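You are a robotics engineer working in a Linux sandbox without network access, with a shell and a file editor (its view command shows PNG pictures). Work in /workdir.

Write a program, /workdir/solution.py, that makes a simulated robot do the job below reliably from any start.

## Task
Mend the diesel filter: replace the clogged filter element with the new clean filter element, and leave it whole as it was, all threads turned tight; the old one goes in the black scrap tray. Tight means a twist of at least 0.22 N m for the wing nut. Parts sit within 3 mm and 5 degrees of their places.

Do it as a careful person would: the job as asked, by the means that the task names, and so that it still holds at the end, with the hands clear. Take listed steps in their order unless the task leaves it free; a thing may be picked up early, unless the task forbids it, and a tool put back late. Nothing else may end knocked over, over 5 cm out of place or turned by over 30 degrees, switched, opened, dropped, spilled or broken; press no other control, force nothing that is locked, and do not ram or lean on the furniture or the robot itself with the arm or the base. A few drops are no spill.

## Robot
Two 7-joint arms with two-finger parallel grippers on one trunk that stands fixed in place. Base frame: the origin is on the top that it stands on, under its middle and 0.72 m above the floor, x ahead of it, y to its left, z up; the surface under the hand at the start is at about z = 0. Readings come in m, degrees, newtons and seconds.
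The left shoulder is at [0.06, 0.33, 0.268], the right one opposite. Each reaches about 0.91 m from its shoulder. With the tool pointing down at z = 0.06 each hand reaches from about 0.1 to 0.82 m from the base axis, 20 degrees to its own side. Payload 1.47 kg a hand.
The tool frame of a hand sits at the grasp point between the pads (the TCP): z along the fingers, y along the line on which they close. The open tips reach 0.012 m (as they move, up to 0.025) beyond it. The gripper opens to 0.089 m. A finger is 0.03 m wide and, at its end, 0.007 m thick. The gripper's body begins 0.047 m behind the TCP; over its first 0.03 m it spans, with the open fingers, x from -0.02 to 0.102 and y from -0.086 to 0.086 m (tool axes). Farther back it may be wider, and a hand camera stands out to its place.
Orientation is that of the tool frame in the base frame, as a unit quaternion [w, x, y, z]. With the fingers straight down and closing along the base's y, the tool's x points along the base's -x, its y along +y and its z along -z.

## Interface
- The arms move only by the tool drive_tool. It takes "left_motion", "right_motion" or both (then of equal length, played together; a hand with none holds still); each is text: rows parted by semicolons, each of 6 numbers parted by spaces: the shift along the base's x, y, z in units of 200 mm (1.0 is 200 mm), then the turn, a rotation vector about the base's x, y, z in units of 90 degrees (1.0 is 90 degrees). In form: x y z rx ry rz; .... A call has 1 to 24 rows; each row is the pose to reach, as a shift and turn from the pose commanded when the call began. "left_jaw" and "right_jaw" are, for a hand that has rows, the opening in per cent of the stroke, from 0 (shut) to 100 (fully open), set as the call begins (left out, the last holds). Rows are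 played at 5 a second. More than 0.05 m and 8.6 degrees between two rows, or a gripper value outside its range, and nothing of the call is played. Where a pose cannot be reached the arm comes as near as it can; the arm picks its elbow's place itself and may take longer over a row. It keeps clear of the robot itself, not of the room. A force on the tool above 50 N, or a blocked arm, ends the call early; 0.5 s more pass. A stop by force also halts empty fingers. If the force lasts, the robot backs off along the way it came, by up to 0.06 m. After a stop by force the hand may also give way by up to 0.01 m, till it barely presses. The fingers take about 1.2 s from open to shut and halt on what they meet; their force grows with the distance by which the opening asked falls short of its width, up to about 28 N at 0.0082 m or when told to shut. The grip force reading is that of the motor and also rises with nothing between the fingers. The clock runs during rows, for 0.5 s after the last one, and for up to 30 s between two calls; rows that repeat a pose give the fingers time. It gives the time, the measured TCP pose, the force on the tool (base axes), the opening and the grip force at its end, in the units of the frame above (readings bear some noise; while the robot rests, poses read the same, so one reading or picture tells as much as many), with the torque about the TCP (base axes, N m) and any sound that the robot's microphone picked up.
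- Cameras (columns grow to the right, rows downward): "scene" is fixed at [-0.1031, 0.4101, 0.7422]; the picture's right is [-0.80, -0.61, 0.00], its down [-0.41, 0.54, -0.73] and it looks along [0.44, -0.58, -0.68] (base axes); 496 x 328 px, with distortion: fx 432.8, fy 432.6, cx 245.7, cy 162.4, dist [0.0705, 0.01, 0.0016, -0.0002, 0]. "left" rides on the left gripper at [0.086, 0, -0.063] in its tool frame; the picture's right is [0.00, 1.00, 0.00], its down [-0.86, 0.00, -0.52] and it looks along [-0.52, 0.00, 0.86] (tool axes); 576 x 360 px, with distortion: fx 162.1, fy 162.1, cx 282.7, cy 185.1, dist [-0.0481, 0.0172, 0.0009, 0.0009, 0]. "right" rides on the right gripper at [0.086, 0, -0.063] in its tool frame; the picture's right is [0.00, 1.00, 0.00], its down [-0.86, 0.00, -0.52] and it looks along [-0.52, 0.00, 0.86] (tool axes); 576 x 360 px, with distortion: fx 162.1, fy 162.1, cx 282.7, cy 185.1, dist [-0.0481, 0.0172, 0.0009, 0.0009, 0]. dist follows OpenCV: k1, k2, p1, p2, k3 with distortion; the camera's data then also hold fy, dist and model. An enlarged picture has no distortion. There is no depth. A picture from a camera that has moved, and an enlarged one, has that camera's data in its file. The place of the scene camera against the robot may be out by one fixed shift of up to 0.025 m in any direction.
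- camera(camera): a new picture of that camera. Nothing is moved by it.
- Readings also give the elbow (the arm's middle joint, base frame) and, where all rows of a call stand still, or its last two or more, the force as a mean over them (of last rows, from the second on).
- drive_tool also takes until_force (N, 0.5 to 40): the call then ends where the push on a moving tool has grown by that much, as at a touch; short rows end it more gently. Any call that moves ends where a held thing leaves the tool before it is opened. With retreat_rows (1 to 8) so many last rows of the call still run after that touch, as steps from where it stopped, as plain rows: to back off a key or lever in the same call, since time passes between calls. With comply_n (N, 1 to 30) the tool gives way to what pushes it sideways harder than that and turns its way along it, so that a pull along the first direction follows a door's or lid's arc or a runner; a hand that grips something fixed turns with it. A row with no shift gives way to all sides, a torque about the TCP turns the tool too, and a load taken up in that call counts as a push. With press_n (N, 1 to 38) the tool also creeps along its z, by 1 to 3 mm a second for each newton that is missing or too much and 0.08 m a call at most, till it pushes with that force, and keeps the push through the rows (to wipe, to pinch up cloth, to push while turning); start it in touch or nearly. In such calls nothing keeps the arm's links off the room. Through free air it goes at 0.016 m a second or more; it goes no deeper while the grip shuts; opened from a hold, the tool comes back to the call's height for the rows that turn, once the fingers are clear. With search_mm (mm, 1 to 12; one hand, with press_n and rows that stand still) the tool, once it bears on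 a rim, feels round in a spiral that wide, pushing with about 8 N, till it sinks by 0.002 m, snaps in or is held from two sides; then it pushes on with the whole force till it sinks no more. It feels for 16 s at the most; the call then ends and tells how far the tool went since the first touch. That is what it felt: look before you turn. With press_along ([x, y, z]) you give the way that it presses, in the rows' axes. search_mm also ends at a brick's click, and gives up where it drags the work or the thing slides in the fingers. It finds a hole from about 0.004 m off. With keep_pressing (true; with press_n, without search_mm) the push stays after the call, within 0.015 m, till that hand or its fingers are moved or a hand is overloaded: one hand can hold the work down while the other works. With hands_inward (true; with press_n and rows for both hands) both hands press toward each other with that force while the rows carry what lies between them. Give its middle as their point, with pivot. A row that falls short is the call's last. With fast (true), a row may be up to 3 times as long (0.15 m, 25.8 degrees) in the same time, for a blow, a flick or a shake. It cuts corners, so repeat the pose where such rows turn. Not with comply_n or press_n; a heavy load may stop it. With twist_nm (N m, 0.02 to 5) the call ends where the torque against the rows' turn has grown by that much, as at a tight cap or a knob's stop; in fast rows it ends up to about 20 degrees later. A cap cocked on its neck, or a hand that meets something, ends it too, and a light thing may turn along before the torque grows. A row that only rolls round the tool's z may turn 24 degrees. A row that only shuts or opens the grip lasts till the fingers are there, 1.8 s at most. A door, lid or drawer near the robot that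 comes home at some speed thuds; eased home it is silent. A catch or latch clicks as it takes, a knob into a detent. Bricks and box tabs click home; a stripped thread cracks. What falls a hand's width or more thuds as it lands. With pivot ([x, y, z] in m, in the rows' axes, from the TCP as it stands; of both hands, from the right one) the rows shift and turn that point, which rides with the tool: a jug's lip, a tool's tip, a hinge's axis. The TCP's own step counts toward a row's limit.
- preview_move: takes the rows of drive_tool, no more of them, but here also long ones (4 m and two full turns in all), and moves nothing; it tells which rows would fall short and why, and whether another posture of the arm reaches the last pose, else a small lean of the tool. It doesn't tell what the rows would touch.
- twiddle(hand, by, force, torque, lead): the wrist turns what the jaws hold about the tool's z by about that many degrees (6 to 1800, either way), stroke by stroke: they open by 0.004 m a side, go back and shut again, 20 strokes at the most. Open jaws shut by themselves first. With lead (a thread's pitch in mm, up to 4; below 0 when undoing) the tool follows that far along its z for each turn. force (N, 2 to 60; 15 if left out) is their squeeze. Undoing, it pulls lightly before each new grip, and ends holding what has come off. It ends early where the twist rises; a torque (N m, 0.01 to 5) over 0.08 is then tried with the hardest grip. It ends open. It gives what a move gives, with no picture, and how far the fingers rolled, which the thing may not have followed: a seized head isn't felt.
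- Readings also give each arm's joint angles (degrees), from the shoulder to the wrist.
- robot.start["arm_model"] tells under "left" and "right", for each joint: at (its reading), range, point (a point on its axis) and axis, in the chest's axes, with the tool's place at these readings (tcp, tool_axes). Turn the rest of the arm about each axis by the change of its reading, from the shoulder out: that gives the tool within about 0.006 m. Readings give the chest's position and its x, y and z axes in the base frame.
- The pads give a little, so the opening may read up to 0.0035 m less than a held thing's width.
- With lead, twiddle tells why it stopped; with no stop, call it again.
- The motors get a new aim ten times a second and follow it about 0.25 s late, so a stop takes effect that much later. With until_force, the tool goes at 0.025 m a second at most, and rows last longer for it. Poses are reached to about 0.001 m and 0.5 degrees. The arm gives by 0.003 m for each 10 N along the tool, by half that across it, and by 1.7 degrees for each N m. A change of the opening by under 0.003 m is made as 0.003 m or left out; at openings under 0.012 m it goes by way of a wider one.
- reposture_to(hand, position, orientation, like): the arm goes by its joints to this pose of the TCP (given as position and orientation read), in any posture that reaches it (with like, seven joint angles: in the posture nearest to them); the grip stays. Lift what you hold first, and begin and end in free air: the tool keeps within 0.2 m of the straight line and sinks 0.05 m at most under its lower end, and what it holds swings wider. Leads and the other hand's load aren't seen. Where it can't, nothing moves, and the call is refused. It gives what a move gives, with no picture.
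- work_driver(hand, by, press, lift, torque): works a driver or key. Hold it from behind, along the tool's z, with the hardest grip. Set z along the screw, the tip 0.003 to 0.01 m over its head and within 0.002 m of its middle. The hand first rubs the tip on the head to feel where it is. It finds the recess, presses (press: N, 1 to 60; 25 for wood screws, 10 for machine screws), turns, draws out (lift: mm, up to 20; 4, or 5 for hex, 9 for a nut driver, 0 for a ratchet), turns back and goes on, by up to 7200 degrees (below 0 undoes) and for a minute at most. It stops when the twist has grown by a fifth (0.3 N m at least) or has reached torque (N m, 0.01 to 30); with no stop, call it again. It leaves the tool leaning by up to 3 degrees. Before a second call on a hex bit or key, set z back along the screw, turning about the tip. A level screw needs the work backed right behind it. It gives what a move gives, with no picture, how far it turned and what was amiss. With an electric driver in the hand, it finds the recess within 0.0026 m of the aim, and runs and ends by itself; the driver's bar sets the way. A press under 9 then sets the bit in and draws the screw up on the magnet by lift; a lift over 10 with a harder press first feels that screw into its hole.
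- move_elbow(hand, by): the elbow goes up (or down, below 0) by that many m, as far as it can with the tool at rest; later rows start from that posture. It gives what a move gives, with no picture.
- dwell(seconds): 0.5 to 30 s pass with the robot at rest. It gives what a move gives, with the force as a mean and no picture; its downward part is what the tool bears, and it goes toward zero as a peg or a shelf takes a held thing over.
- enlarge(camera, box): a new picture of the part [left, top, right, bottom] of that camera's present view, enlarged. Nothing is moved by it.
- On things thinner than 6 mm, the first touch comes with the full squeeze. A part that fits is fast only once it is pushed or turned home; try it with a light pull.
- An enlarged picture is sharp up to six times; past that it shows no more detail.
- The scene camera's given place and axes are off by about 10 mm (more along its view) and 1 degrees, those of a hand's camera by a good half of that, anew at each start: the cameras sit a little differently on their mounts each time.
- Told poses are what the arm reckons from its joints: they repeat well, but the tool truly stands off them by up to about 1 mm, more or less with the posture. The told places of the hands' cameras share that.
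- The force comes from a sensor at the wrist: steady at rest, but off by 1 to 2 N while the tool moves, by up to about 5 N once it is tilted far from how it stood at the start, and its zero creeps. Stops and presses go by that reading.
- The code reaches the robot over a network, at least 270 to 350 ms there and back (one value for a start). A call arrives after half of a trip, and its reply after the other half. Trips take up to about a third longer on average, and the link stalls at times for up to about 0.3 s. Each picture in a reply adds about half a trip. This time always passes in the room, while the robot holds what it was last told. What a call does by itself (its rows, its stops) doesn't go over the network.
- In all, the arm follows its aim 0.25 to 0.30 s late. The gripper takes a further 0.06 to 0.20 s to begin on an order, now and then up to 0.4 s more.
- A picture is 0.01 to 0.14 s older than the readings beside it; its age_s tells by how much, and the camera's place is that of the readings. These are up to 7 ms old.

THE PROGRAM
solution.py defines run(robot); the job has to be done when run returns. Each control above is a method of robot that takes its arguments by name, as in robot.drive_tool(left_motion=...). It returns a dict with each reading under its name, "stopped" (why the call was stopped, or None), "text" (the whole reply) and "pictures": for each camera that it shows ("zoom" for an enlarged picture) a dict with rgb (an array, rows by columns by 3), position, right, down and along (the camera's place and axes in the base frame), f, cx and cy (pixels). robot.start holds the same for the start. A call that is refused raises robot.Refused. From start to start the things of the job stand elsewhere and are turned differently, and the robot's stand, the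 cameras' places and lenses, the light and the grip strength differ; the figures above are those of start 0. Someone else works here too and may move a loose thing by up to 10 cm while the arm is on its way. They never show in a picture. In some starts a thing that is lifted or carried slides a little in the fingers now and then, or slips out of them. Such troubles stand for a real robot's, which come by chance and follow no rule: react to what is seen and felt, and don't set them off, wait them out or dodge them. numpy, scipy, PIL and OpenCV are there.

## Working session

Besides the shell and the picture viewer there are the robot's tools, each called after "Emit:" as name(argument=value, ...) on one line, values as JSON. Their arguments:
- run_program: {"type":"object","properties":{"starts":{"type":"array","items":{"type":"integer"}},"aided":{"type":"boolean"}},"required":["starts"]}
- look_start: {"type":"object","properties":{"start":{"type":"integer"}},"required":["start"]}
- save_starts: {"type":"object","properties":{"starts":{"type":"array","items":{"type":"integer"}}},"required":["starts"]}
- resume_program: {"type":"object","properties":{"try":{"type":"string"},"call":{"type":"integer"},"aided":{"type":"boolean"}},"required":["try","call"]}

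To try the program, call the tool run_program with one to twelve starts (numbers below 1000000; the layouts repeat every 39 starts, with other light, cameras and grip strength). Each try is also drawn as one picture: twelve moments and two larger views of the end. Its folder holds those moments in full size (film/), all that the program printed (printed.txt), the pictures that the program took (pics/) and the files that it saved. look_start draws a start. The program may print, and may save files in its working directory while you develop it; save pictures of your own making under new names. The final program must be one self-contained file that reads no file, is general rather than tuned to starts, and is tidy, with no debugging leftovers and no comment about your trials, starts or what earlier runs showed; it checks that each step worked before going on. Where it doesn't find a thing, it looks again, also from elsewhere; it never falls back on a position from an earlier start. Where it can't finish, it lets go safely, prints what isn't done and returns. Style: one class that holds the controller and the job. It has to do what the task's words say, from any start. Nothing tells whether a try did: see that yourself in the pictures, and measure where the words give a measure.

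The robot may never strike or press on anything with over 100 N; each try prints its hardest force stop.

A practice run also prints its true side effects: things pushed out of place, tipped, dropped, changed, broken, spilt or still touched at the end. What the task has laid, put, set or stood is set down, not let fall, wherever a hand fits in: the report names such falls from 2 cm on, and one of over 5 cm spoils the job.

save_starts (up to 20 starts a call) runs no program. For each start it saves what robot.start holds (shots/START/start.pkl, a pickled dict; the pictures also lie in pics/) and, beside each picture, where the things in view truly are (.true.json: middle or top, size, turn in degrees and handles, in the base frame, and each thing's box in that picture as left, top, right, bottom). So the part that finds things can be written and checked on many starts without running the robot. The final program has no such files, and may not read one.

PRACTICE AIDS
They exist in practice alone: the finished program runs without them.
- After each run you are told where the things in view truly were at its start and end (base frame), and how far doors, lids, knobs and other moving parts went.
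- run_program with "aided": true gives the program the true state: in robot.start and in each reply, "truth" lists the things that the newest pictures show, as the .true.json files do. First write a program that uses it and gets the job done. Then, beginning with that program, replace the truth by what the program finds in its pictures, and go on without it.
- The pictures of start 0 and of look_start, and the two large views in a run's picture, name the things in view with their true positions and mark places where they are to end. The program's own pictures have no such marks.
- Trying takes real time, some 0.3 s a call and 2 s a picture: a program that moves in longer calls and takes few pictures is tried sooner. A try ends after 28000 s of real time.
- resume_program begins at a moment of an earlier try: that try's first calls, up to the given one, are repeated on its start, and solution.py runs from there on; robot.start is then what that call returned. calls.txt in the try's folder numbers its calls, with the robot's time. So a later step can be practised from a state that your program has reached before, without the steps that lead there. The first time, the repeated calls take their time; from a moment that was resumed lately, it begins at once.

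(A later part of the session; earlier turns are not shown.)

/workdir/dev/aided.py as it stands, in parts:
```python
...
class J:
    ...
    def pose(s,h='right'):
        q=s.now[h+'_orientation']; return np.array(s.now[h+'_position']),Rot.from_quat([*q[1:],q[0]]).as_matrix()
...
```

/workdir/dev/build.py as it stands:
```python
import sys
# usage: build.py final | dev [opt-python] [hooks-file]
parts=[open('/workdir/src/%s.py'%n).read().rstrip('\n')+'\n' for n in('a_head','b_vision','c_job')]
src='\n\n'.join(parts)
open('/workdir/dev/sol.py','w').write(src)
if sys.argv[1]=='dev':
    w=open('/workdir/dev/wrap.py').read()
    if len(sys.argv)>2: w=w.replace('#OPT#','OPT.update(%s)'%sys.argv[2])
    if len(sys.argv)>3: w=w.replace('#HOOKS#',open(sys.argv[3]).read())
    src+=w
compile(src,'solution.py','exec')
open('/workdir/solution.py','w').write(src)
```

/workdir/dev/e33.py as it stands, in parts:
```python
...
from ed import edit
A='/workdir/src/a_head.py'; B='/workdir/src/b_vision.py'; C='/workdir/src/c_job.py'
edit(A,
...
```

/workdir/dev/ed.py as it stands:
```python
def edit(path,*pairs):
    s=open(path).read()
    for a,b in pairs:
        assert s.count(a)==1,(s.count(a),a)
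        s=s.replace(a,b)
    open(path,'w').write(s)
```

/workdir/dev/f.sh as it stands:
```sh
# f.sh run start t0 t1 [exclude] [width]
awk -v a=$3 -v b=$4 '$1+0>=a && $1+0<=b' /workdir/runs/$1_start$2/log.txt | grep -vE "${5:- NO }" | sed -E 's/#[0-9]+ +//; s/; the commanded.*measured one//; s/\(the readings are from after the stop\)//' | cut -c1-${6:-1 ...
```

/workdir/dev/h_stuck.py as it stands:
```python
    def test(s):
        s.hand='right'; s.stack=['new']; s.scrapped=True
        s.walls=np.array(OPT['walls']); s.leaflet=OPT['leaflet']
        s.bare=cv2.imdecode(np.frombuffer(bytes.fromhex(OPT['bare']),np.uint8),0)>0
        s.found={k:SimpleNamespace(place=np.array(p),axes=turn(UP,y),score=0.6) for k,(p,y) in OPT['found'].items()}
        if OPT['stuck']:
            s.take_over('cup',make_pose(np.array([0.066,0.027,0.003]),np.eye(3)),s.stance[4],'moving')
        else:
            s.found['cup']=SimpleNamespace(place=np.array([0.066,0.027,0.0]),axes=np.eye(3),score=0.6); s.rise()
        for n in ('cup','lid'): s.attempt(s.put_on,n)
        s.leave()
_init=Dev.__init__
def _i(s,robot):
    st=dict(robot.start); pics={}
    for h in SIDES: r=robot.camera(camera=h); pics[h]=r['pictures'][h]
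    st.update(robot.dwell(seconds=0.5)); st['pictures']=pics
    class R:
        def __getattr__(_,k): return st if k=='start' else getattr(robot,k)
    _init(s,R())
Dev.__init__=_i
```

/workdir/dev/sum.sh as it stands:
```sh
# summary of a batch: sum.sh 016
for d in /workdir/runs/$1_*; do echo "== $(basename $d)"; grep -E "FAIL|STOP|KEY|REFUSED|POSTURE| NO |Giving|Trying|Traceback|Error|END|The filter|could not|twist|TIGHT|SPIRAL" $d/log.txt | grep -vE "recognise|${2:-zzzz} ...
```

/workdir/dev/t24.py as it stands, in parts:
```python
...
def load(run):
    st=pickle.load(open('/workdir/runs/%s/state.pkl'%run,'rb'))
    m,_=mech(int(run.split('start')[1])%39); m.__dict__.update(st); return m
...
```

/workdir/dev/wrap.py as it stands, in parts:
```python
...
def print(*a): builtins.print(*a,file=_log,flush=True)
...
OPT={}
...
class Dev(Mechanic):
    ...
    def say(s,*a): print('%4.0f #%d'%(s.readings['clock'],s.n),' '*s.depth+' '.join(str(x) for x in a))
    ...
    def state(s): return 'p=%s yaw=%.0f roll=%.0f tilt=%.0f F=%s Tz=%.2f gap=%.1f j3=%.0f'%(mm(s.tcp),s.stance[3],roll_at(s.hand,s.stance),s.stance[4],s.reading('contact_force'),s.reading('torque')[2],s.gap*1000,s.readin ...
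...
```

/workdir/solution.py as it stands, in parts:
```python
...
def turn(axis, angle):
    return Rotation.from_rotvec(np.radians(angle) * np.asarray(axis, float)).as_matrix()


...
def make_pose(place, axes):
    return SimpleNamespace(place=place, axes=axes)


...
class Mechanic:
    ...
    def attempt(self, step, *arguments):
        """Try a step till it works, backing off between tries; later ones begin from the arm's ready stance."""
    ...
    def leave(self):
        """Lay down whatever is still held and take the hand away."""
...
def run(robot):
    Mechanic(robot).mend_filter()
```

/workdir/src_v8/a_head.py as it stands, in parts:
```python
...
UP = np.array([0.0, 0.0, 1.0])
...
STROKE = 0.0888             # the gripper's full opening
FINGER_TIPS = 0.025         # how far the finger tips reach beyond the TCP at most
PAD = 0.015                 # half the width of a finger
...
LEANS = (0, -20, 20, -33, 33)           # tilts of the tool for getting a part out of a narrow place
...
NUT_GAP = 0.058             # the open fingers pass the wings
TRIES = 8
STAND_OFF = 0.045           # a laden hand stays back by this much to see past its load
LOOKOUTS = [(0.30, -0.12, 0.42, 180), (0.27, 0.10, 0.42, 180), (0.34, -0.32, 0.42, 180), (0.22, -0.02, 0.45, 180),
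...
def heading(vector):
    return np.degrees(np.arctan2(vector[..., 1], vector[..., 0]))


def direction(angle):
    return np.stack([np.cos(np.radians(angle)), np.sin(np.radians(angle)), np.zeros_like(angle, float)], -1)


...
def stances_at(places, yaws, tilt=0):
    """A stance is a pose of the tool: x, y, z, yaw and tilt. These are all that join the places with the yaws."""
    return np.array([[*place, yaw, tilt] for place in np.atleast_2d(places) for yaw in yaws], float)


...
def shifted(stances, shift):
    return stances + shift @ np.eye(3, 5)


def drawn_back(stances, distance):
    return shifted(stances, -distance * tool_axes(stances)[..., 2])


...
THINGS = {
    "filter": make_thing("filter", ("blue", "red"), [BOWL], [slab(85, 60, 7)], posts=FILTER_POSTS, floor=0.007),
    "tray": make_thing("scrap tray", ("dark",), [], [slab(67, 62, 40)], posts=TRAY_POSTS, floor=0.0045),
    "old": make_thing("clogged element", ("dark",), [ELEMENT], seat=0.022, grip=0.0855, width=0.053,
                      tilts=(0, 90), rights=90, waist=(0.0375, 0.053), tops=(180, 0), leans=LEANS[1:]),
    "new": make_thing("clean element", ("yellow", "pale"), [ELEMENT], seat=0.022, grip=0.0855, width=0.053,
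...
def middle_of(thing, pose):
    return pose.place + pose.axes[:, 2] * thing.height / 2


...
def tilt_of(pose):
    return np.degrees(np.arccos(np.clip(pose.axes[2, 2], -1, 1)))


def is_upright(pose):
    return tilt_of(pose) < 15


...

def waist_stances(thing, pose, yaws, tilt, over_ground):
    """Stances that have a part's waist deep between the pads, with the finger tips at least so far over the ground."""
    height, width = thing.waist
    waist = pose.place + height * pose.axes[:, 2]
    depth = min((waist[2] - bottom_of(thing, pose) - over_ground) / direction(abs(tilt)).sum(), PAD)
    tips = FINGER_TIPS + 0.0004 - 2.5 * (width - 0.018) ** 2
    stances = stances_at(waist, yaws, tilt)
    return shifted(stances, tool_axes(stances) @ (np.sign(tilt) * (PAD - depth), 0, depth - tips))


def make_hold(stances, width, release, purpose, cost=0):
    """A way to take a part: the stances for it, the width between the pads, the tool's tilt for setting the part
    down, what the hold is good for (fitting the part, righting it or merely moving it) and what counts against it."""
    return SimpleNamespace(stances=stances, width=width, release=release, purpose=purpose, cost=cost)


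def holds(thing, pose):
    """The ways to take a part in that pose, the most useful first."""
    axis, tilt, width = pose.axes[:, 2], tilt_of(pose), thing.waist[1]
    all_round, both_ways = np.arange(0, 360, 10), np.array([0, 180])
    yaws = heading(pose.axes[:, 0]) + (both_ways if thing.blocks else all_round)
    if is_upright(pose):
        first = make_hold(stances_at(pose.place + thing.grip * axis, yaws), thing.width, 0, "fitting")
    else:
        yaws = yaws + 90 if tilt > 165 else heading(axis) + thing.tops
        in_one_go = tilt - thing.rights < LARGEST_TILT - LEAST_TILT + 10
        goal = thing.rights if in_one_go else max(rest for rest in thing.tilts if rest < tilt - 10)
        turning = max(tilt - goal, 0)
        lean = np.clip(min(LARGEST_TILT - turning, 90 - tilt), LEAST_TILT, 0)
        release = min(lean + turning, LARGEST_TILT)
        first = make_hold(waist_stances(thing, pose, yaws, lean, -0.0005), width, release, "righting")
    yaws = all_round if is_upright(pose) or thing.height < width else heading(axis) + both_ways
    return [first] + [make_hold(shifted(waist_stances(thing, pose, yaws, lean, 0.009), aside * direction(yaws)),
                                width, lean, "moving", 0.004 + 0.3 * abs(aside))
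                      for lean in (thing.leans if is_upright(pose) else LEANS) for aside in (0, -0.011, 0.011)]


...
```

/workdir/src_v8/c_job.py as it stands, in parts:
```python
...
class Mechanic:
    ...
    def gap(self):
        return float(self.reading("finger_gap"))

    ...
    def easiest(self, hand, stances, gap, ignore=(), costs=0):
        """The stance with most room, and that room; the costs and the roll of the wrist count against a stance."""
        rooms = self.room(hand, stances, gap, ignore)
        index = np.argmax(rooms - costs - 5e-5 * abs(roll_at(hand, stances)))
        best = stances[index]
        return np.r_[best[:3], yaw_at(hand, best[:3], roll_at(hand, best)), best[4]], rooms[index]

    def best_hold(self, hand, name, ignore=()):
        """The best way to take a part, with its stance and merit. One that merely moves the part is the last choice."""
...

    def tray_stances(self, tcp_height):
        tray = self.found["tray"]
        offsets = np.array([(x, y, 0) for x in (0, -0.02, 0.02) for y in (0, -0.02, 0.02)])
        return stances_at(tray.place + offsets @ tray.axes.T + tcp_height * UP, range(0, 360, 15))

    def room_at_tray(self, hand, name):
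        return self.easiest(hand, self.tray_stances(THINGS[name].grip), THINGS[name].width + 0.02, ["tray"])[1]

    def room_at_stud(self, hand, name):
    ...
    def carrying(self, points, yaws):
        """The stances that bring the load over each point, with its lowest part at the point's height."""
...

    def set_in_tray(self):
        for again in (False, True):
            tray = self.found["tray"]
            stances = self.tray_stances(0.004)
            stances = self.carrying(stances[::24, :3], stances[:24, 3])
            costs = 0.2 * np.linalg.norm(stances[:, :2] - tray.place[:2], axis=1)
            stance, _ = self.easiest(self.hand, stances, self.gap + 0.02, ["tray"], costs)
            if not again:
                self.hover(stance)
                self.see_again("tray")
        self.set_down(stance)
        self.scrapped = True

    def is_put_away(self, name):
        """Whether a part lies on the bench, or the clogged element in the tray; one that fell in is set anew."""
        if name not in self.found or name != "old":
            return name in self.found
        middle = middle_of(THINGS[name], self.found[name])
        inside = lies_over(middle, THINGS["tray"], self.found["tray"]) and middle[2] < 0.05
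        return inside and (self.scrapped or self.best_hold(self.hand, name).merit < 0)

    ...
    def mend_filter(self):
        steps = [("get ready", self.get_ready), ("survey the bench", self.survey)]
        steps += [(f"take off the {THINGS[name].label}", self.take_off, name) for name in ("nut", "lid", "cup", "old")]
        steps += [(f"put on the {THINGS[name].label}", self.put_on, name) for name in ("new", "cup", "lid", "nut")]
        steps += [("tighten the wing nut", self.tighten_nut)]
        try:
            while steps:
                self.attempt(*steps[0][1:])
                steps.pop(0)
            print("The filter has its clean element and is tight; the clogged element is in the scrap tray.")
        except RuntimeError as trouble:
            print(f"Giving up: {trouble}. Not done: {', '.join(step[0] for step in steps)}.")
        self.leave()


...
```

View /workdir/dev/m238.png

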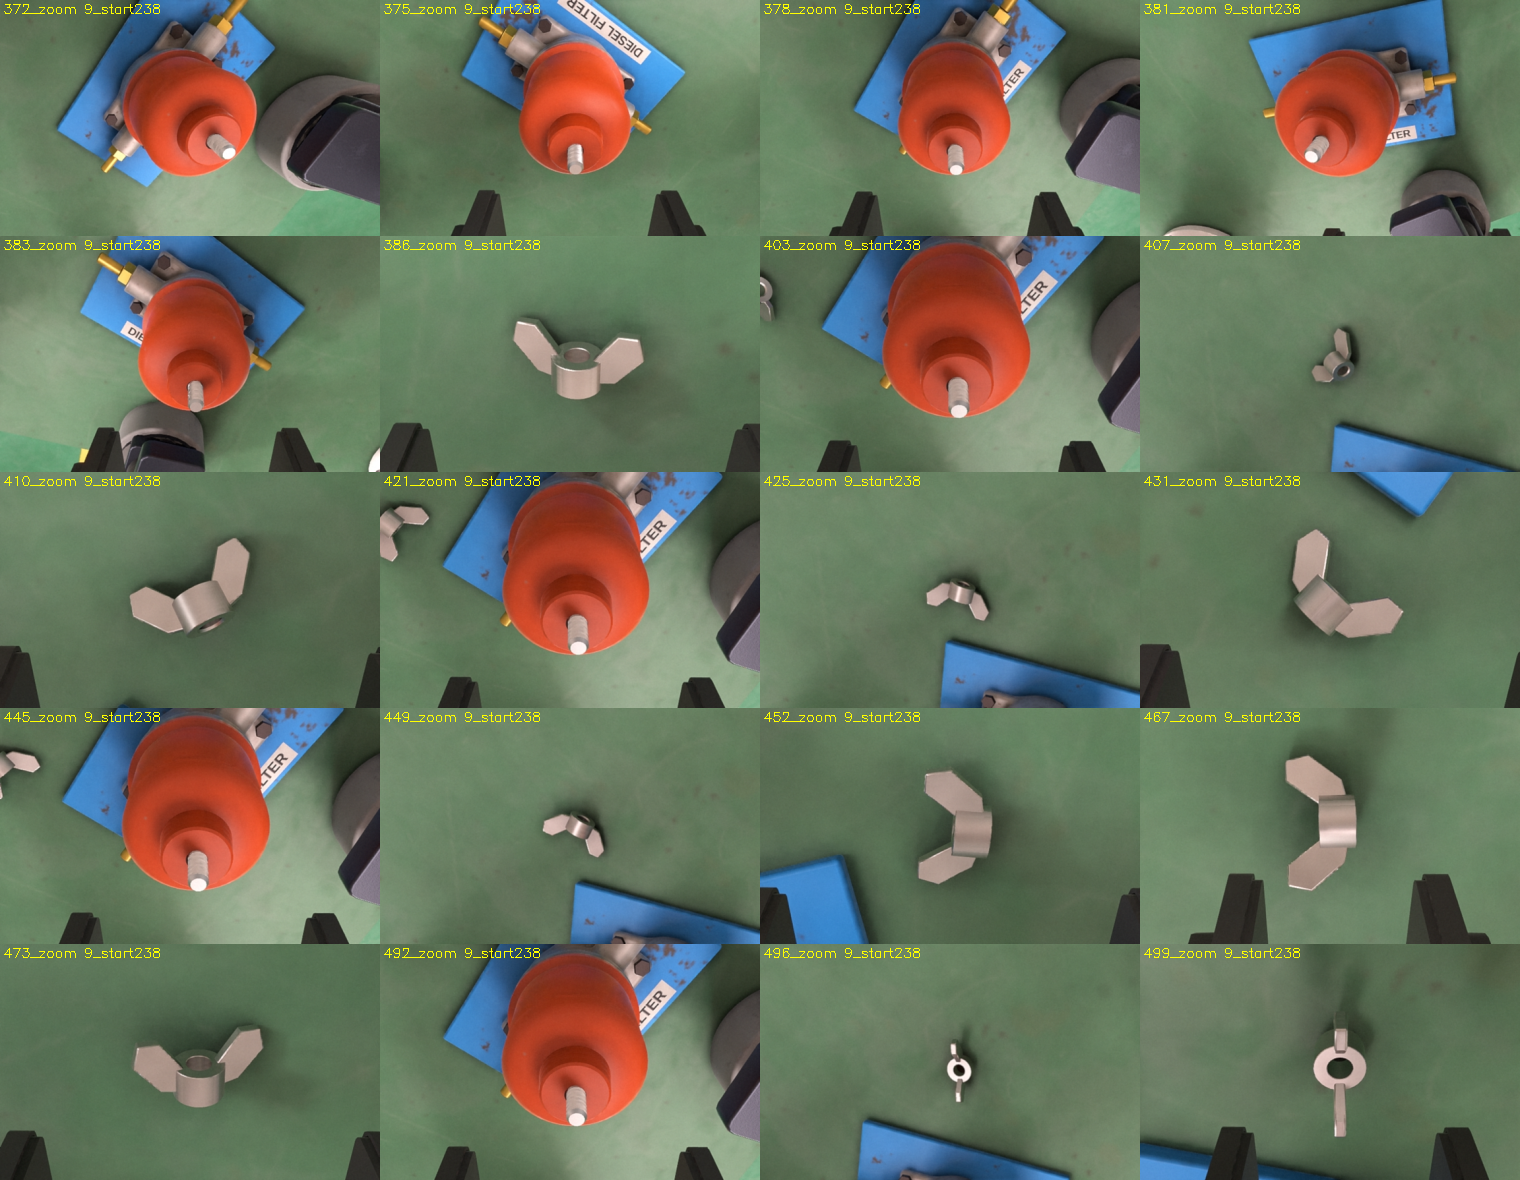

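```bash
cd /workdir; python3 - <<'E'
import sys; sys.path.insert(0,'dev')
from ed import edit
edit('src/a_head.py',
('''def waist_stances(thing, pose, yaws, tilt, over_ground):''','''def tip_reach(gap):
    """How far the finger tips reach beyond the TCP at that gap."""
    return FINGER_TIPS + 0.0004 - 2.5 * (gap - 0.018) ** 2


def waist_stances(thing, pose, yaws, tilt, over_ground):'''),
('''    tips = FINGER_TIPS + 0.0004 - 2.5 * (width - 0.018) ** 2
''',''),
('''(PAD - depth), 0, depth - tips))''','''(PAD - depth), 0, depth - tip_reach(width)))'''),
('''def holds(thing, pose):
''','''def end_holds(thing, pose):
    """The ways to take a lying element by the upper parts of its ends, with the fingers above the tray's rim."""
    if is_upright(pose) or not thing.waist[1] < thing.height < STROKE - 0.01:
        return []
    yaws = heading(pose.axes[:, 2]) + np.array([90, 270])
    back = thing.radius - END_GRIP + tip_reach(thing.height)
    cost = 0.0045 + 0.001 * max(abs(tilt_of(pose) - 90) - 8, 0)
    return [make_hold(drawn_back(stances_at(middle_of(thing, pose), yaws, lean), back), thing.height, lean, "moving",
                      cost) for lean in LEANS]


def holds(thing, pose):
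'''),
('''    return [first] + [make_hold(shifted(waist_stances(thing, pose, yaws, lean, 0.009), aside * direction(yaws)),
                                width, lean, "moving", 0.004 + 0.3 * abs(aside))
                      for lean in (thing.leans if is_upright(pose) else LEANS) for aside in (0, -0.011, 0.011)]
''','''    others = [make_hold(shifted(waist_stances(thing, pose, yaws, lean, 0.009), aside * direction(yaws)),
                        width, lean, "moving", 0.004 + 0.3 * abs(aside))
              for lean in (thing.leans if is_upright(pose) else LEANS) for aside in (0, -0.011, 0.011)]
    return [first, *others, *end_holds(thing, pose)]
'''),
('''TRIES = 8
''','''END_GRIP = 0.014            # how far the finger tips reach down the ends of a lying element
TRIES = 8
'''))
edit('src/c_job.py',
('''    def tray_stances(self, tcp_height):
        tray = self.found["tray"]
        offsets = np.array([(x, y, 0) for x in (0, -0.02, 0.02) for y in (0, -0.02, 0.02)])
        return stances_at(tray.place + offsets @ tray.axes.T + tcp_height * UP, range(0, 360, 15))

    def room_at_tray(self, hand, name):
        return self.easiest(hand, self.tray_stances(THINGS[name].grip), THINGS[name].width + 0.02, ["tray"])[1]
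''','''    def tray_spots(self, height):
        """Points at that height over which an element can stand in the tray; the first is its middle."""
        tray = self.found["tray"]
        offsets = np.array([(x, y, height) for x in (0, -0.02, 0.02) for y in (0, -0.02, 0.02)])
        return tray.place + offsets @ tray.axes.T

    def room_at_tray(self, hand, name):
        stances = stances_at(self.tray_spots(THINGS[name].grip), range(0, 360, 15))
        return self.easiest(hand, stances, THINGS[name].width + 0.02, ["tray"])[1]
'''),
('''    def set_in_tray(self):
        for again in (False, True):
            tray = self.found["tray"]
            stances = self.tray_stances(0.004)
            stances = self.carrying(stances[::24, :3], stances[:24, 3])
            costs = 0.2 * np.linalg.norm(stances[:, :2] - tray.place[:2], axis=1)
''','''    def set_in_tray(self):
        """Set the load in the tray. Unless it hangs upright, only the middle has room for it and the fingers."""
        for again in (False, True):
            spots = self.tray_spots(0.004)
            stances = self.carrying(spots if self.load.purpose == "fitting" else spots[0], range(0, 360, 15))
            costs = 0.2 * np.linalg.norm((stances[:, :3] - spots[0])[:, :2], axis=1)
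'''),
('''self.best_hold(self.hand, name).merit < 0)''','''self.best_hold(self.hand, name).merit < -0.018)'''),
('''the clogged element is in the scrap tray.")
''','''the clogged element is in the scrap tray.")
            if not self.scrapped:
                print("Not done: the clogged element fell into the tray, where there was no room to set it down anew.")
'''))
E
diff -r src_v8 src; python3 dev/build.py dev "dict(jpg=1)"; grep -E "Giving|FAIL|hold" runs/039_start142/log.txt | tail -12 | cut -c1-200; grep -E "fit\[.* ok" runs/039_start142/log.txt | tail -3 | cut -c1-200
```

```text
diff -r src_v8/a_head.py src/a_head.py
47a48
> END_GRIP = 0.014            # how far the finger tips reach down the ends of a lying element
374a376,380
> def tip_reach(gap):
>     """How far the finger tips reach beyond the TCP at that gap."""
>     return FINGER_TIPS + 0.0004 - 2.5 * (gap - 0.018) ** 2
> 
> 
380d385
<     tips = FINGER_TIPS + 0.0004 - 2.5 * (width - 0.018) ** 2
382c387
<     return shifted(stances, tool_axes(stances) @ (np.sign(tilt) * (PAD - depth), 0, depth - tips))
---
>     return shifted(stances, tool_axes(stances) @ (np.sign(tilt) * (PAD - depth), 0, depth - tip_reach(width)))
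390a396,406
> def end_holds(thing, pose):
>     """The ways to take a lying element by the upper parts of its ends, with the fingers above the tray's rim."""
>     if is_upright(pose) or not thing.waist[1] < thing.height < STROKE - 0.01:
>         return []
>     yaws = heading(pose.axes[:, 2]) + np.array([90, 270])
>     back = thing.radius - END_GRIP + tip_reach(thing.height)
>     cost = 0.0045 + 0.001 * max(abs(tilt_of(pose) - 90) - 8, 0)
>     return [make_hold(drawn_back(stances_at(middle_of(thing, pose), yaws, lean), back), thing.height, lean, "moving",
>                       cost) for lean in LEANS]
> 
> 
407,409c423,426
<     return [first] + [make_hold(shifted(waist_stances(thing, pose, yaws, lean, 0.009), aside * direction(yaws)),
<                                 width, lean, "moving", 0.004 + 0.3 * abs(aside))
<                       for lean in (thing.leans if is_upright(pose) else LEANS) for aside in (0, -0.011, 0.011)]
---
>     others = [make_hold(shifted(waist_stances(thing, pose, yaws, lean, 0.009), aside * direction(yaws)),
>                         width, lean, "moving", 0.004 + 0.3 * abs(aside))
>               for lean in (thing.leans if is_upright(pose) else LEANS) for aside in (0, -0.011, 0.011)]
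>     return [first, *others, *end_holds(thing, pose)]
diff -r src_v8/c_job.py src/c_job.py
254c254,255
<     def tray_stances(self, tcp_height):
---
>     def tray_spots(self, height):
>         """Points at that height over which an element can stand in the tray; the first is its middle."""
256,257c257,258
<         offsets = np.array([(x, y, 0) for x in (0, -0.02, 0.02) for y in (0, -0.02, 0.02)])
<         return stances_at(tray.place + offsets @ tray.axes.T + tcp_height * UP, range(0, 360, 15))
---
>         offsets = np.array([(x, y, height) for x in (0, -0.02, 0.02) for y in (0, -0.02, 0.02)])
>         return tray.place + offsets @ tray.axes.T
260c261,262
<         return self.easiest(hand, self.tray_stances(THINGS[name].grip), THINGS[name].width + 0.02, ["tray"])[1]
---
>         stances = stances_at(self.tray_spots(THINGS[name].grip), range(0, 360, 15))
>         return self.easiest(hand, stances, THINGS[name].width + 0.02, ["tray"])[1]
612a615
>         """Set the load in the tray. Unless it hangs upright, only the middle has room for it and the fingers."""
614,617c617,619
<             tray = self.found["tray"]
<             stances = self.tray_stances(0.004)
<             stances = self.carrying(stances[::24, :3], stances[:24, 3])
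<             costs = 0.2 * np.linalg.norm(stances[:, :2] - tray.place[:2], axis=1)
---
>             spots = self.tray_spots(0.004)
>             stances = self.carrying(spots if self.load.purpose == "fitting" else spots[0], range(0, 360, 15))
>             costs = 0.2 * np.linalg.norm((stances[:, :3] - spots[0])[:, :2], axis=1)
631c633
<         return inside and (self.scrapped or self.best_hold(self.hand, name).merit < 0)
---
>         return inside and (self.scrapped or self.best_hold(self.hand, name).merit < -0.018)
865a868,869
>             if not self.scrapped:
>                 print("Not done: the clogged element fell into the tray, where there was no room to set it down anew.")
 614 #317    FAIL pick_up the clean element is not where it was p=[266.7 -165.7 103.2] yaw=-178 roll=36 tilt=-33 F=[ 0.  -0.3  0.1] Tz=-0.01 gap=78.0 j3=15
 648 #334      hold moving [220.6 -166.6 60.1] roll -8 tilt -20 release -20 merit -18.8
 669 #337    FAIL pick_up the clean element is not where it was p=[231.5 -151.2 111.8] yaw=-127 roll=-7 tilt=-20 F=[-0.4  0.3  0.3] Tz=0.04 gap=78.0 j3=14
 777 #392      hold moving [222.6 -166.6 59.3] roll 10 tilt -20 release -20 merit -19.1
 810 #395    FAIL pick_up the clean element is not where it was p=[238.0 -155.7 110.9] yaw=-144 roll=9 tilt=-20 F=[-0.4  0.3  0.2] Tz=0.04 gap=78.0 j3=12
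 844 #413      hold moving [228.8 -156.5 59.0] roll -4 tilt -33 release -33 merit -23.9
 859 #416    FAIL pick_up the clean element is not where it was p=[248.0 -133.8 104.7] yaw=-130 roll=-4 tilt=-33 F=[-0.8  0.3  0.1] Tz=0.09 gap=78.0 j3=27
 897 #434      hold moving [213.1 -174.9 60.1] roll -5 tilt -20 release -20 merit -25.7
 918 #437    FAIL pick_up the clean element is not where it was p=[224.6 -159.9 112.2] yaw=-129 roll=-5 tilt=-20 F=[-0.8  0.3  0.1] Tz=0.04 gap=78.0 j3=21
 957 #455      hold righting [219.4 -167.4 60.7] roll -7 tilt 0 release 19 merit -28.5
 978 #458    FAIL pick_up the clean element is not where it was p=[219.7 -167.9 116.1] yaw=-127 roll=-8 tilt=-0 F=[-0.4  0.4  0.2] Tz=0.02 gap=78.0 j3=4
Giving up: the clean element is not where it was. Not done: put on the clean element, put on the clamp cup, put on the lid, put on the wing nut, tighten the wing nut.
 897 #434     fit[117] new ok s=0.52 c=0.33 [206.6 -182.6 20.6] y48 t30 err=[-526.5 323.7 26.2] tilt=90
 945 #450     fit[121] new ok s=0.63 c=0.49 [244.5 -166.6 107.5] y-0 t160 err=[-513.0 325.0 45.2] tilt=90
 957 #455     fit[125] new ok s=0.56 c=0.31 [208.4 -182.0 20.7] y48 t29 err=[-525.6 324.6 26.4] tilt=90
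```

Emit:
run_program(starts=[238])

```text
start 238: the program ran to its end; ended at 1008 s after 509 calls; force stops 0; side effects: none; picture: runs/050_start238/film.png
truly, at the start (base frame, m): filter bowl middle [0.162, 0.014, 0.076], turned -106.0 degrees; clean filter element middle [0.347, 0.088, 0.038], turned -55.0 degrees; filter lid middle [0.162, 0.014, 0.091], turned -106.0 degrees; wing nut middle [0.162, 0.014, 0.147], turned -106.0 degrees; scrap top [0.368, -0.241, 0.004], turned -99.0 degrees; leaflet middle [0.63, 0.038, 0.133], turned -106.0 degrees; black scrap tray middle [0.368, -0.241, 0.02], turned -99.0 degrees
truly, at the end (base frame, m): filter bowl middle [0.164, 0.013, 0.076], turned -107.0 degrees; clean filter element middle [0.165, 0.014, 0.06], turned -50.0 degrees; filter lid middle [0.164, 0.014, 0.091], turned -120.0 degrees; wing nut middle [0.164, 0.013, 0.147], turned -45.0 degrees; clogged filter element middle [0.371, -0.242, 0.042], turned -151.0 degrees; scrap top [0.368, -0.241, 0.004], turned -99.0 degrees
```

```bash
cd /workdir; cat dev/mk_stuck.py; sh dev/sum.sh 050 "twist| NO " 200; sh dev/f.sh 050 238 380 450
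```

```text
import sys,pickle,subprocess
import numpy as np, cv2
st=pickle.load(open('/workdir/runs/036_start134/state.pkl','rb'))
opt=dict(main='test',jpg=1,stuck=int(sys.argv[1]),leaflet=np.round(st['leaflet'],4).tolist(),walls=st['walls'].tolist(),bare=cv2.imencode('.png',st['bare'].astype(np.uint8)*255)[1].tobytes().hex(),
 found=dict(filter=([0.148,-0.15,0],-116),tray=([0.278,-0.417,0],-102),old=([0.28,-0.417,0.0045],0),lid=([0.351,-0.12,0],-154)))
subprocess.run(['python3','/workdir/dev/build.py','dev',repr(opt),'/workdir/dev/h_stuck.py'])
== 050_start238
 627 #313   KEY heard thud
 627 #313   STOP stopped in row 7 (right hand): the held thing left the tool; the commanded pose is now the measured one
 627 #313   FAIL slip_on_stud the part has slipped from the fingers p=[220.0 109.9 207.0] yaw=-59 roll=-51 tilt=0 F=[-0.1 -0.3 -0.3] Tz=-0.02 gap=0.0 j3=15
Trying again: the part has slipped from the fingers.
The filter has its clean element and is tight; the clogged element is in the scrap tray.
END real 1479 cpu 55 elbow-wall 0.205 right slip_on_stud 285 elbow-dev 0.163 right set_down 189
 381 elbow [-11.6 -30.8 -13.3 163.8  -9.1  46.9  -3. ]
 385 feel 6 to z 49.4 free p=[310.8 -439.6 49.1] yaw=-194 roll=-10 tilt=0 F=[ 0.2 -0.5 -0.4] Tz=-0.01 gap=22.8 j3=-15
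 387 feel 2.5 to z 21.4 TOUCH p=[311.3 -440.1 33.1] yaw=-194 roll=-10 tilt=0 F=[ 0.  -0.4  0.7] Tz=-0.01 gap=22.8 j3=-16
 391 fit[34] cup ok s=0.79 c=0.97 [310.0 -440.4 0.0] y-0 t0 
 391 take_off old
 391 choose old {'right': (35, 35), 'left': (35, 35)}
 391 use right
 391 lift_from_stud old
 400 elbow [ 50.1 -21.5  21.9 140.7   9.   60.    5.7]
 400 fit[35] filter ok s=0.64 c=0.15 [161.4 13.3 0.0] y74 t0 
 400 fit[35] old ok s=0.66 c=0.95 [161.4 13.3 21.9] y74 t0 
 406 feel 3 to z 107.5 free p=[161.5 13.6 107.2] yaw=-120 roll=13 tilt=0 F=[ 0.2 -0.5  0.1] Tz=0.00 gap=73.2 j3=25
 409 shut p=[161.7 13.7 107.5] yaw=-120 roll=13 tilt=-0 F=[ 0.6 -0.4  0.8] Tz=-0.01 gap=52.4 j3=25
 409 fit[36] old ok s=0.54 c=0.94 [161.7 13.4 22.0] y74 t0 
 409 load [-0.1 0.3 85.5]
 412 feel 15 to z 122.5 free p=[161.7 13.6 122.7] yaw=-120 roll=13 tilt=-0 F=[ 0.3 -0.4 -0.7] Tz=-0.01 gap=52.4 j3=25
 414 set_in_tray
 414 easiest right [373.9 -244.4 89.6] roll 0 tilt 0 merit 35
 418 fit[37] tray ok s=0.69 c=1.01 [370.7 -242.0 0.0] y81 t0 
 418 easiest right [370.8 -241.7 89.6] roll 1 tilt 0 merit 35
 418 set_down
 426 feel 6 to z 109.6 free p=[371.0 -242.0 109.3] yaw=-165 roll=1 tilt=-0 F=[ 0.2 -0.3 -0.5] Tz=-0.01 gap=52.4 j3=-9
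 429 feel 2.5 to z 81.6 TOUCH p=[370.6 -241.1 89.5] yaw=-165 roll=1 tilt=0 F=[-0.1 -0.6  0.6] Tz=0.00 gap=52.4 j3=-8
 433 fit[38] old ok s=0.69 c=1.01 [370.7 -242.2 4.5] y-0 t0 
 433 put_on new
 433 choose new {'right': (35, 5), 'left': (35, 5)}
 433 use right
 433 fetch new
 433 pick_up new
 433 hold fitting [352.5 83.4 85.5] roll 5 tilt 0 release 0 merit 35.0
 440 fit[39] new ok s=0.80 c=0.95 [345.8 88.7 0.0] y-0 t0 
 446 feel 3 to z 85.5 free p=[346.5 89.0 86.5] yaw=-130 roll=6 tilt=-0 F=[ 0.2 -0.3  0.1] Tz=0.00 gap=77.6 j3=12
 450 shut p=[345.5 88.7 85.5] yaw=-130 roll=6 tilt=0 F=[ 0.1 -0.3  0.4] Tz=-0.01 gap=52.0 j3=12
 450 fit[40] new ok s=0.76 c=0.88 [345.6 88.4 0.0] y0 t0 
 450 load [-0.7 0.0 85.5]
```

```bash
cd /workdir; cat dev/h_stuck.py; cat > dev/h_tray.py <<'E'
    def test(s):
        s.walls=np.array(OPT['walls']); s.leaflet=[tuple(p) for p in OPT['leaflet']]
        s.bare=cv2.imdecode(np.frombuffer(bytes.fromhex(OPT['bare']),np.uint8),0)>0
        s.hand='right'; s.stack=[]; s.mounts={h:np.array(m) for h,m in OPT['mounts'].items()}
        for n,(p,y) in OPT['found'].items(): s.found[n]=make_pose(np.array(p,float),turn(UP,y)); s.found[n].score=0.7
        s.attempt(s.take_off,'old'); s.say('DONE scrapped',s.scrapped)
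        s.leave()
E
cat > dev/mk_tray.py <<'E'
import sys,pickle,subprocess
import numpy as np, cv2
st=pickle.load(open('/workdir/runs/050_start238/state.pkl','rb'))
opt=dict(main='test',jpg=1,leaflet=np.round(st['leaflet'],4).tolist(),walls=st['walls'].tolist(),bare=cv2.imencode('.png',st['bare'].astype(np.uint8)*255)[1].tobytes().hex(),
 mounts={h:m.tolist() for h,m in st['mounts'].items()},
 found=dict(filter=([0.1614,0.0133,0],74),tray=([0.3707,-0.242,0],81),new=([0.346,0.088,0],0)))
subprocess.run(['python3','/workdir/dev/build.py','dev',repr(opt),'/workdir/dev/h_tray.py'])
E
python3 dev/mk_tray.py; grep -n "pictures" solution.py | head
```

```text
    def test(s):
        s.hand='right'; s.stack=['new']; s.scrapped=True
        s.walls=np.array(OPT['walls']); s.leaflet=OPT['leaflet']
        s.bare=cv2.imdecode(np.frombuffer(bytes.fromhex(OPT['bare']),np.uint8),0)>0
        s.found={k:SimpleNamespace(place=np.array(p),axes=turn(UP,y),score=0.6) for k,(p,y) in OPT['found'].items()}
        if OPT['stuck']:
            s.take_over('cup',make_pose(np.array([0.066,0.027,0.003]),np.eye(3)),s.stance[4],'moving')
        else:
            s.found['cup']=SimpleNamespace(place=np.array([0.066,0.027,0.0]),axes=np.eye(3),score=0.6); s.rise()
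        for n in ('cup','lid'): s.attempt(s.put_on,n)
        s.leave()
_init=Dev.__init__
def _i(s,robot):
    st=dict(robot.start); pics={}
    for h in SIDES: r=robot.camera(camera=h); pics[h]=r['pictures'][h]
    st.update(robot.dwell(seconds=0.5)); st['pictures']=pics
    class R:
        def __getattr__(_,k): return st if k=='start' else getattr(robot,k)
    _init(s,R())
Dev.__init__=_i
6:fitting the edges of their shapes to enlarged hand camera pictures. Lengths are in m and angles in degrees.
455:# ---------------------------------------------------------------- pictures
586:# ---------------------------------------------------------------- fitting shapes to pictures
748:            picture = robot.start["pictures"][self.hand]
1051:            picture = self.call("camera", camera=self.hand)["pictures"][self.hand]
1059:            picture = self.call("enlarge", camera=self.hand, box=box)["pictures"]["zoom"]
1080:        """Whether a pose is clear of the bowl and of the leaflet's pictures, which can pass for parts."""
1636:            if key in('text','pictures','truth','clock','stopped','arm_model','taken') or key.startswith(('chest','stopped','head')) or 'times;' in key or 'hardest press' in key or 'stops so far' in key or 'allow a turn' in key or 'first touch' in key: continue
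```

```bash
cd /workdir; sed -n '/^_init=/,$p' dev/h_stuck.py >> dev/h_tray.py; python3 dev/mk_tray.py; tail -32 solution.py | cut -c1-160
```

```text
        s.bare=cv2.imdecode(np.frombuffer(bytes.fromhex(OPT['bare']),np.uint8),0)>0
        s.hand='right'; s.stack=[]; s.mounts={h:np.array(m) for h,m in OPT['mounts'].items()}
        for n,(p,y) in OPT['found'].items(): s.found[n]=make_pose(np.array(p,float),turn(UP,y)); s.found[n].score=0.7
        s.attempt(s.take_off,'old'); s.say('DONE scrapped',s.scrapped)
        s.leave()
_init=Dev.__init__
def _i(s,robot):
    st=dict(robot.start); pics={}
    for h in SIDES: r=robot.camera(camera=h); pics[h]=r['pictures'][h]
    st.update(robot.dwell(seconds=0.5)); st['pictures']=pics
    class R:
        def __getattr__(_,k): return st if k=='start' else getattr(robot,k)
    _init(s,R())
Dev.__init__=_i

def _trace(name):
    f=getattr(Dev,name)
    def g(s,*a,**k):
        s.say(name,*[x for x in a if isinstance(x,str)]); s.depth+=1; old,s.tag=s.tag,name
        try: return f(s,*a,**k)
        except RuntimeError as e:
            if not getattr(e,'told',0): s.say('FAIL',name,e,s.state()); e.told=1
            raise
        finally: s.depth-=1; s.tag=old
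    setattr(Dev,name,g)
for _n in 'get_ready survey use recognise calibrate_camera take_off put_on tighten_nut unscrew_nut lift_from_stud fetch pick_up set_down set_aside set_in_tray s
def run(robot):
    t0=time.time(); d=Dev(robot)
    try: (getattr(d,OPT['main']) if 'main' in OPT else d.mend_filter)()
    except Exception: print(traceback.format_exc())
    print('END real %.0f cpu %.0f'%(time.time()-t0,time.process_time()),'elbow-wall',*d.wmin,'elbow-dev',*d.dmax)
    pickle.dump(d.db,open('db.pkl','wb')); pickle.dump({k:getattr(d,k) for k in('walls','bare','leaflet','found','mounts')},open('state.pkl','wb'))
```

Emit:
resume_program(try="049_start238", call=221)

```text
start 238: the program ran to its end; ended at 504 s after 36 calls; force stops 0; side effects: ff clogged was dropped, not set down; picture: runs/051_start238/film.png
truly, at the start (base frame, m): filter bowl middle [0.162, 0.014, 0.076], turned -106.0 degrees; clean filter element middle [0.347, 0.088, 0.038], turned -55.0 degrees; filter lid middle [0.162, 0.014, 0.091], turned -106.0 degrees; wing nut middle [0.162, 0.014, 0.147], turned -106.0 degrees; scrap top [0.368, -0.241, 0.004], turned -99.0 degrees; leaflet middle [0.63, 0.038, 0.133], turned -106.0 degrees; black scrap tray middle [0.368, -0.241, 0.02], turned -99.0 degrees
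truly, at the end (base frame, m): filter bowl middle [0.162, 0.014, 0.076], turned -106.0 degrees; clean filter element middle [0.347, 0.088, 0.038], turned -55.0 degrees; brass clamp cup middle [0.361, -0.049, 0.008], turned -127.0 degrees; filter lid middle [0.271, 0.19, 0.045], turned -102.0 degrees; wing nut middle [0.397, 0.31, 0.009], turned 3.0 degrees; clogged filter element middle [0.372, -0.244, 0.031], turned -75.0 degrees; scrap top [0.37, -0.24, 0.004], turned -99.0 degrees; black scrap tray middle [0.37, -0.24, 0.02], turned -99.0 degrees
```

```bash
cd /workdir; sh dev/f.sh 051 238 0 1000; cat runs/051_start238/log.txt | tail -3
```

```text
 434 take_off old
 440 recognise old
 440 fit[9] old ok s=0.48 c=1.01 [387.7 -246.1 31.5] y-122 t90 
 440 choose old {'right': (35, 3), 'left': (35, 6)}
 440 use right
 440 fetch old
 440 pick_up old
 440 hold righting [355.8 -226.4 38.8] roll 51 tilt 0 release 0 merit -0.5
 466 fit[10] old ok s=0.64 c=0.99 [323.6 -206.2 31.5] y58 t90 
 466 fit[10] old ok s=0.63 c=0.99 [387.5 -245.4 31.5] y-121 t90 
 472 feel 3 to z 38.8 free p=[355.8 -225.7 39.0] yaw=-212 roll=51 tilt=0 F=[ 0.1 -0.5  0.1] Tz=-0.01 gap=78.0 j3=-8
 474 shut p=[355.9 -225.7 39.2] yaw=-212 roll=51 tilt=0 F=[0.1 0.  0.2] Tz=0.00 gap=53.6 j3=-8
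 476 set_in_tray
 476 easiest right [370.9 -241.6 38.7] roll 1 tilt 0 merit 35
 482 elbow [ 22.3 -39.3  -5.2 150.   -3.6  69.3   4.4]
 482 fit[11] tray ok s=0.73 c=1.01 [370.5 -239.8 0.0] y81 t0 
 482 easiest right [370.7 -239.4 38.7] roll 1 tilt 0 merit 35
 482 set_down
 490 feel 6 to z 58.7 free p=[370.8 -239.3 59.0] yaw=-165 roll=1 tilt=0 F=[-0.1 -0.3 -0.7] Tz=-0.01 gap=53.2 j3=-7
 493 feel 2.5 to z 30.7 TOUCH p=[370.8 -239.3 39.7] yaw=-165 roll=1 tilt=0 F=[-0.4 -0.5  0.4] Tz=-0.01 gap=53.2 j3=-7
 497 fit[12] old ok s=0.65 c=1.00 [335.3 -254.6 31.5] y106 t90 
 497 fit[12] old ok s=0.64 c=1.00 [335.1 -254.8 31.0] y-74 t90 
 497 DONE scrapped True
 497 leave
 497 back_off
END real 75 cpu 19 elbow-wall 0.209 right set_in_tray 21 elbow-dev 0.06 right set_in_tray 21
 497 #30 leave
 497 #30  back_off
END real 75 cpu 19 elbow-wall 0.209 right set_in_tray 21 elbow-dev 0.06 right set_in_tray 21
```

View /workdir/runs/051_start238/film.png

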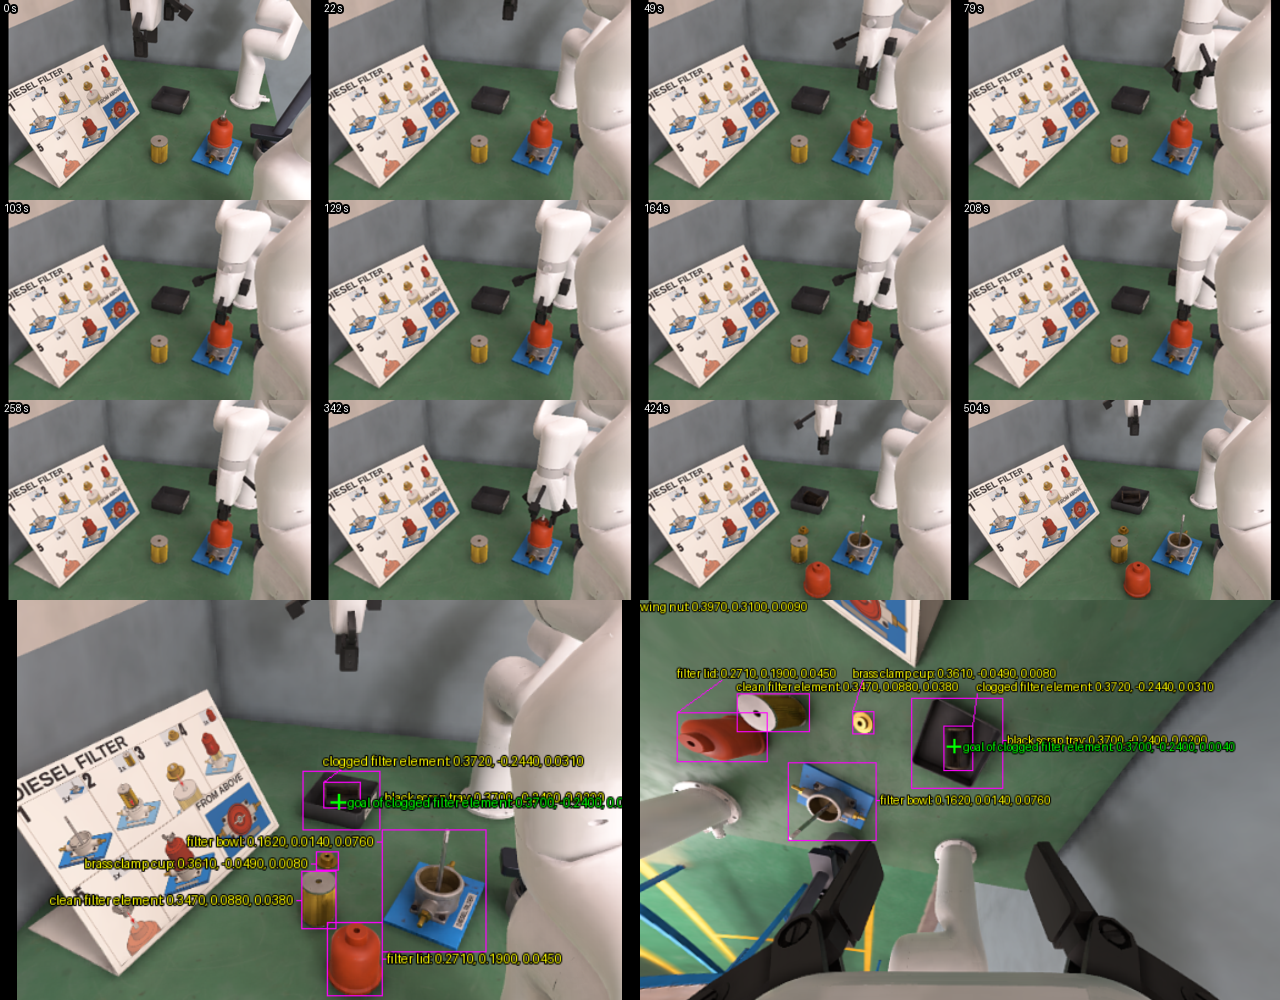

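```bash
cd /workdir; for f in runs/*/log.txt; do awk -v f=$f '/take_off old/{o=1} /put_on new/{o=0} o&&/slipped|DROP|LIES|heard/{print f": "substr($0,1,170)}' $f; done | grep -v "Trying" | sed 's/runs\///; s/\/log.txt//' | grep -v STOP | tail -60; grep -h "DROP old" runs/*/log.txt | wc -l
```

```text
016_start23:  408 #221   FAIL lift_from_stud the clogged element has slipped from the fingers p=[326.8 -163.3 192.2] yaw=-150 roll=2 tilt=0 F=[-0.4  0.5  0.6] Tz=-0.02 gap=19.9 j3=9
016_start23:  437 #239   FAIL lift_from_stud the clogged element has slipped from the fingers p=[327.0 -162.6 192.2] yaw=-150 roll=2 tilt=0 F=[-0.3  0.5  0.4] Tz=-0.02 gap=25.3 j3=9
020_start14:  456 #236   FAIL lift_from_stud the clogged element has slipped from the fingers p=[277.7 111.6 196.8] yaw=-230 roll=5 tilt=0 F=[ 0.  -0.4  0.5] Tz=0.00 gap=0.0 j3=-1
022_start29:  441 #226 DROP old 0 [223.4 50.4 0.0] 0
022_start29:  445 #227 KEY heard thud
022_start29:  445 #229 LIES old ([0.283, -0.09, 0.027], 90, 29.0, '[61.5 -146.1 27.0]')
022_start36:  476 #239 DROP old 2 [420.0 40.0 0.0] 25
022_start36:  479 #240 KEY heard thud
022_start36:  479 #242 LIES old ([0.381, 0.024, 0.038], 0, 40.0, '[121.9 107.7 38.0]')
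022_start36:  558 #283 DROP old 1 [320.7 -49.2 0.0] 5.35426553082305
022_start36:  561 #284 KEY heard thud
022_start36:  561 #286 LIES old ([0.395, 0.015, 0.027], 90, 167.0, '[135.9 98.7 27.0]')
024_start29:  472 #253 DROP old 0 [223.3 50.2 0.0] 0
024_start29:  476 #254 KEY heard thud
024_start29:  476 #256 LIES old ([0.36, -0.076, 0.026], 90, -166.0, '[138.6 -131.9 26.0]')
025_start29:  433 #226 DROP old 1 [272.3 39.0 0.0] 8.98127825864456
025_start29:  436 #227 KEY heard thud
025_start29:  436 #229 LIES old ([0.35, -0.003, 0.027], 90, -113.0, '[129.0 -59.1 27.0]')
026_start30:  460 #239 DROP old 2 [360.0 -80.0 0.0] -25
026_start30:  462 #240 KEY heard thud
026_start30:  462 #242 LIES old ([0.352, -0.049, 0.038], 0, -98.0, '[145.8 -61.1 38.0]')
027_start47:  466 #254   FAIL lift_from_stud the part has slipped from the fingers p=[195.4 74.0 200.6] yaw=-240 roll=-2 tilt=0 F=[0.2 0.2 0.1] Tz=0.00 gap=29.9 j3=2
031_start90:  408 #212   FAIL lift_from_stud the part has slipped from the fingers p=[166.3 -179.5 195.9] yaw=-120 roll=-5 tilt=-0 F=[-0.7  0.2 -0.2] Tz=-0.01 gap=17.6 j3=6
032_start109:  390 #199   FAIL lift_from_stud the part has slipped from the fingers p=[191.1 -72.7 224.5] yaw=-120 roll=3 tilt=0 F=[0.  0.2 0.1] Tz=-0.01 gap=9.1 j3=10
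036_start127:  417 #213   FAIL lift_from_stud the part has slipped from the fingers p=[178.6 -40.3 237.3] yaw=-110 roll=-2 tilt=0 F=[0.2 0.2 0.3] Tz=0.00 gap=25.5 j3=12
042_start160:  418 #217   FAIL lift_from_stud the part has slipped from the fingers p=[162.1 14.2 228.5] yaw=-120 roll=13 tilt=0 F=[ 0.3  0.2 -0.5] Tz=0.00 gap=4.8 j3=29
6
```

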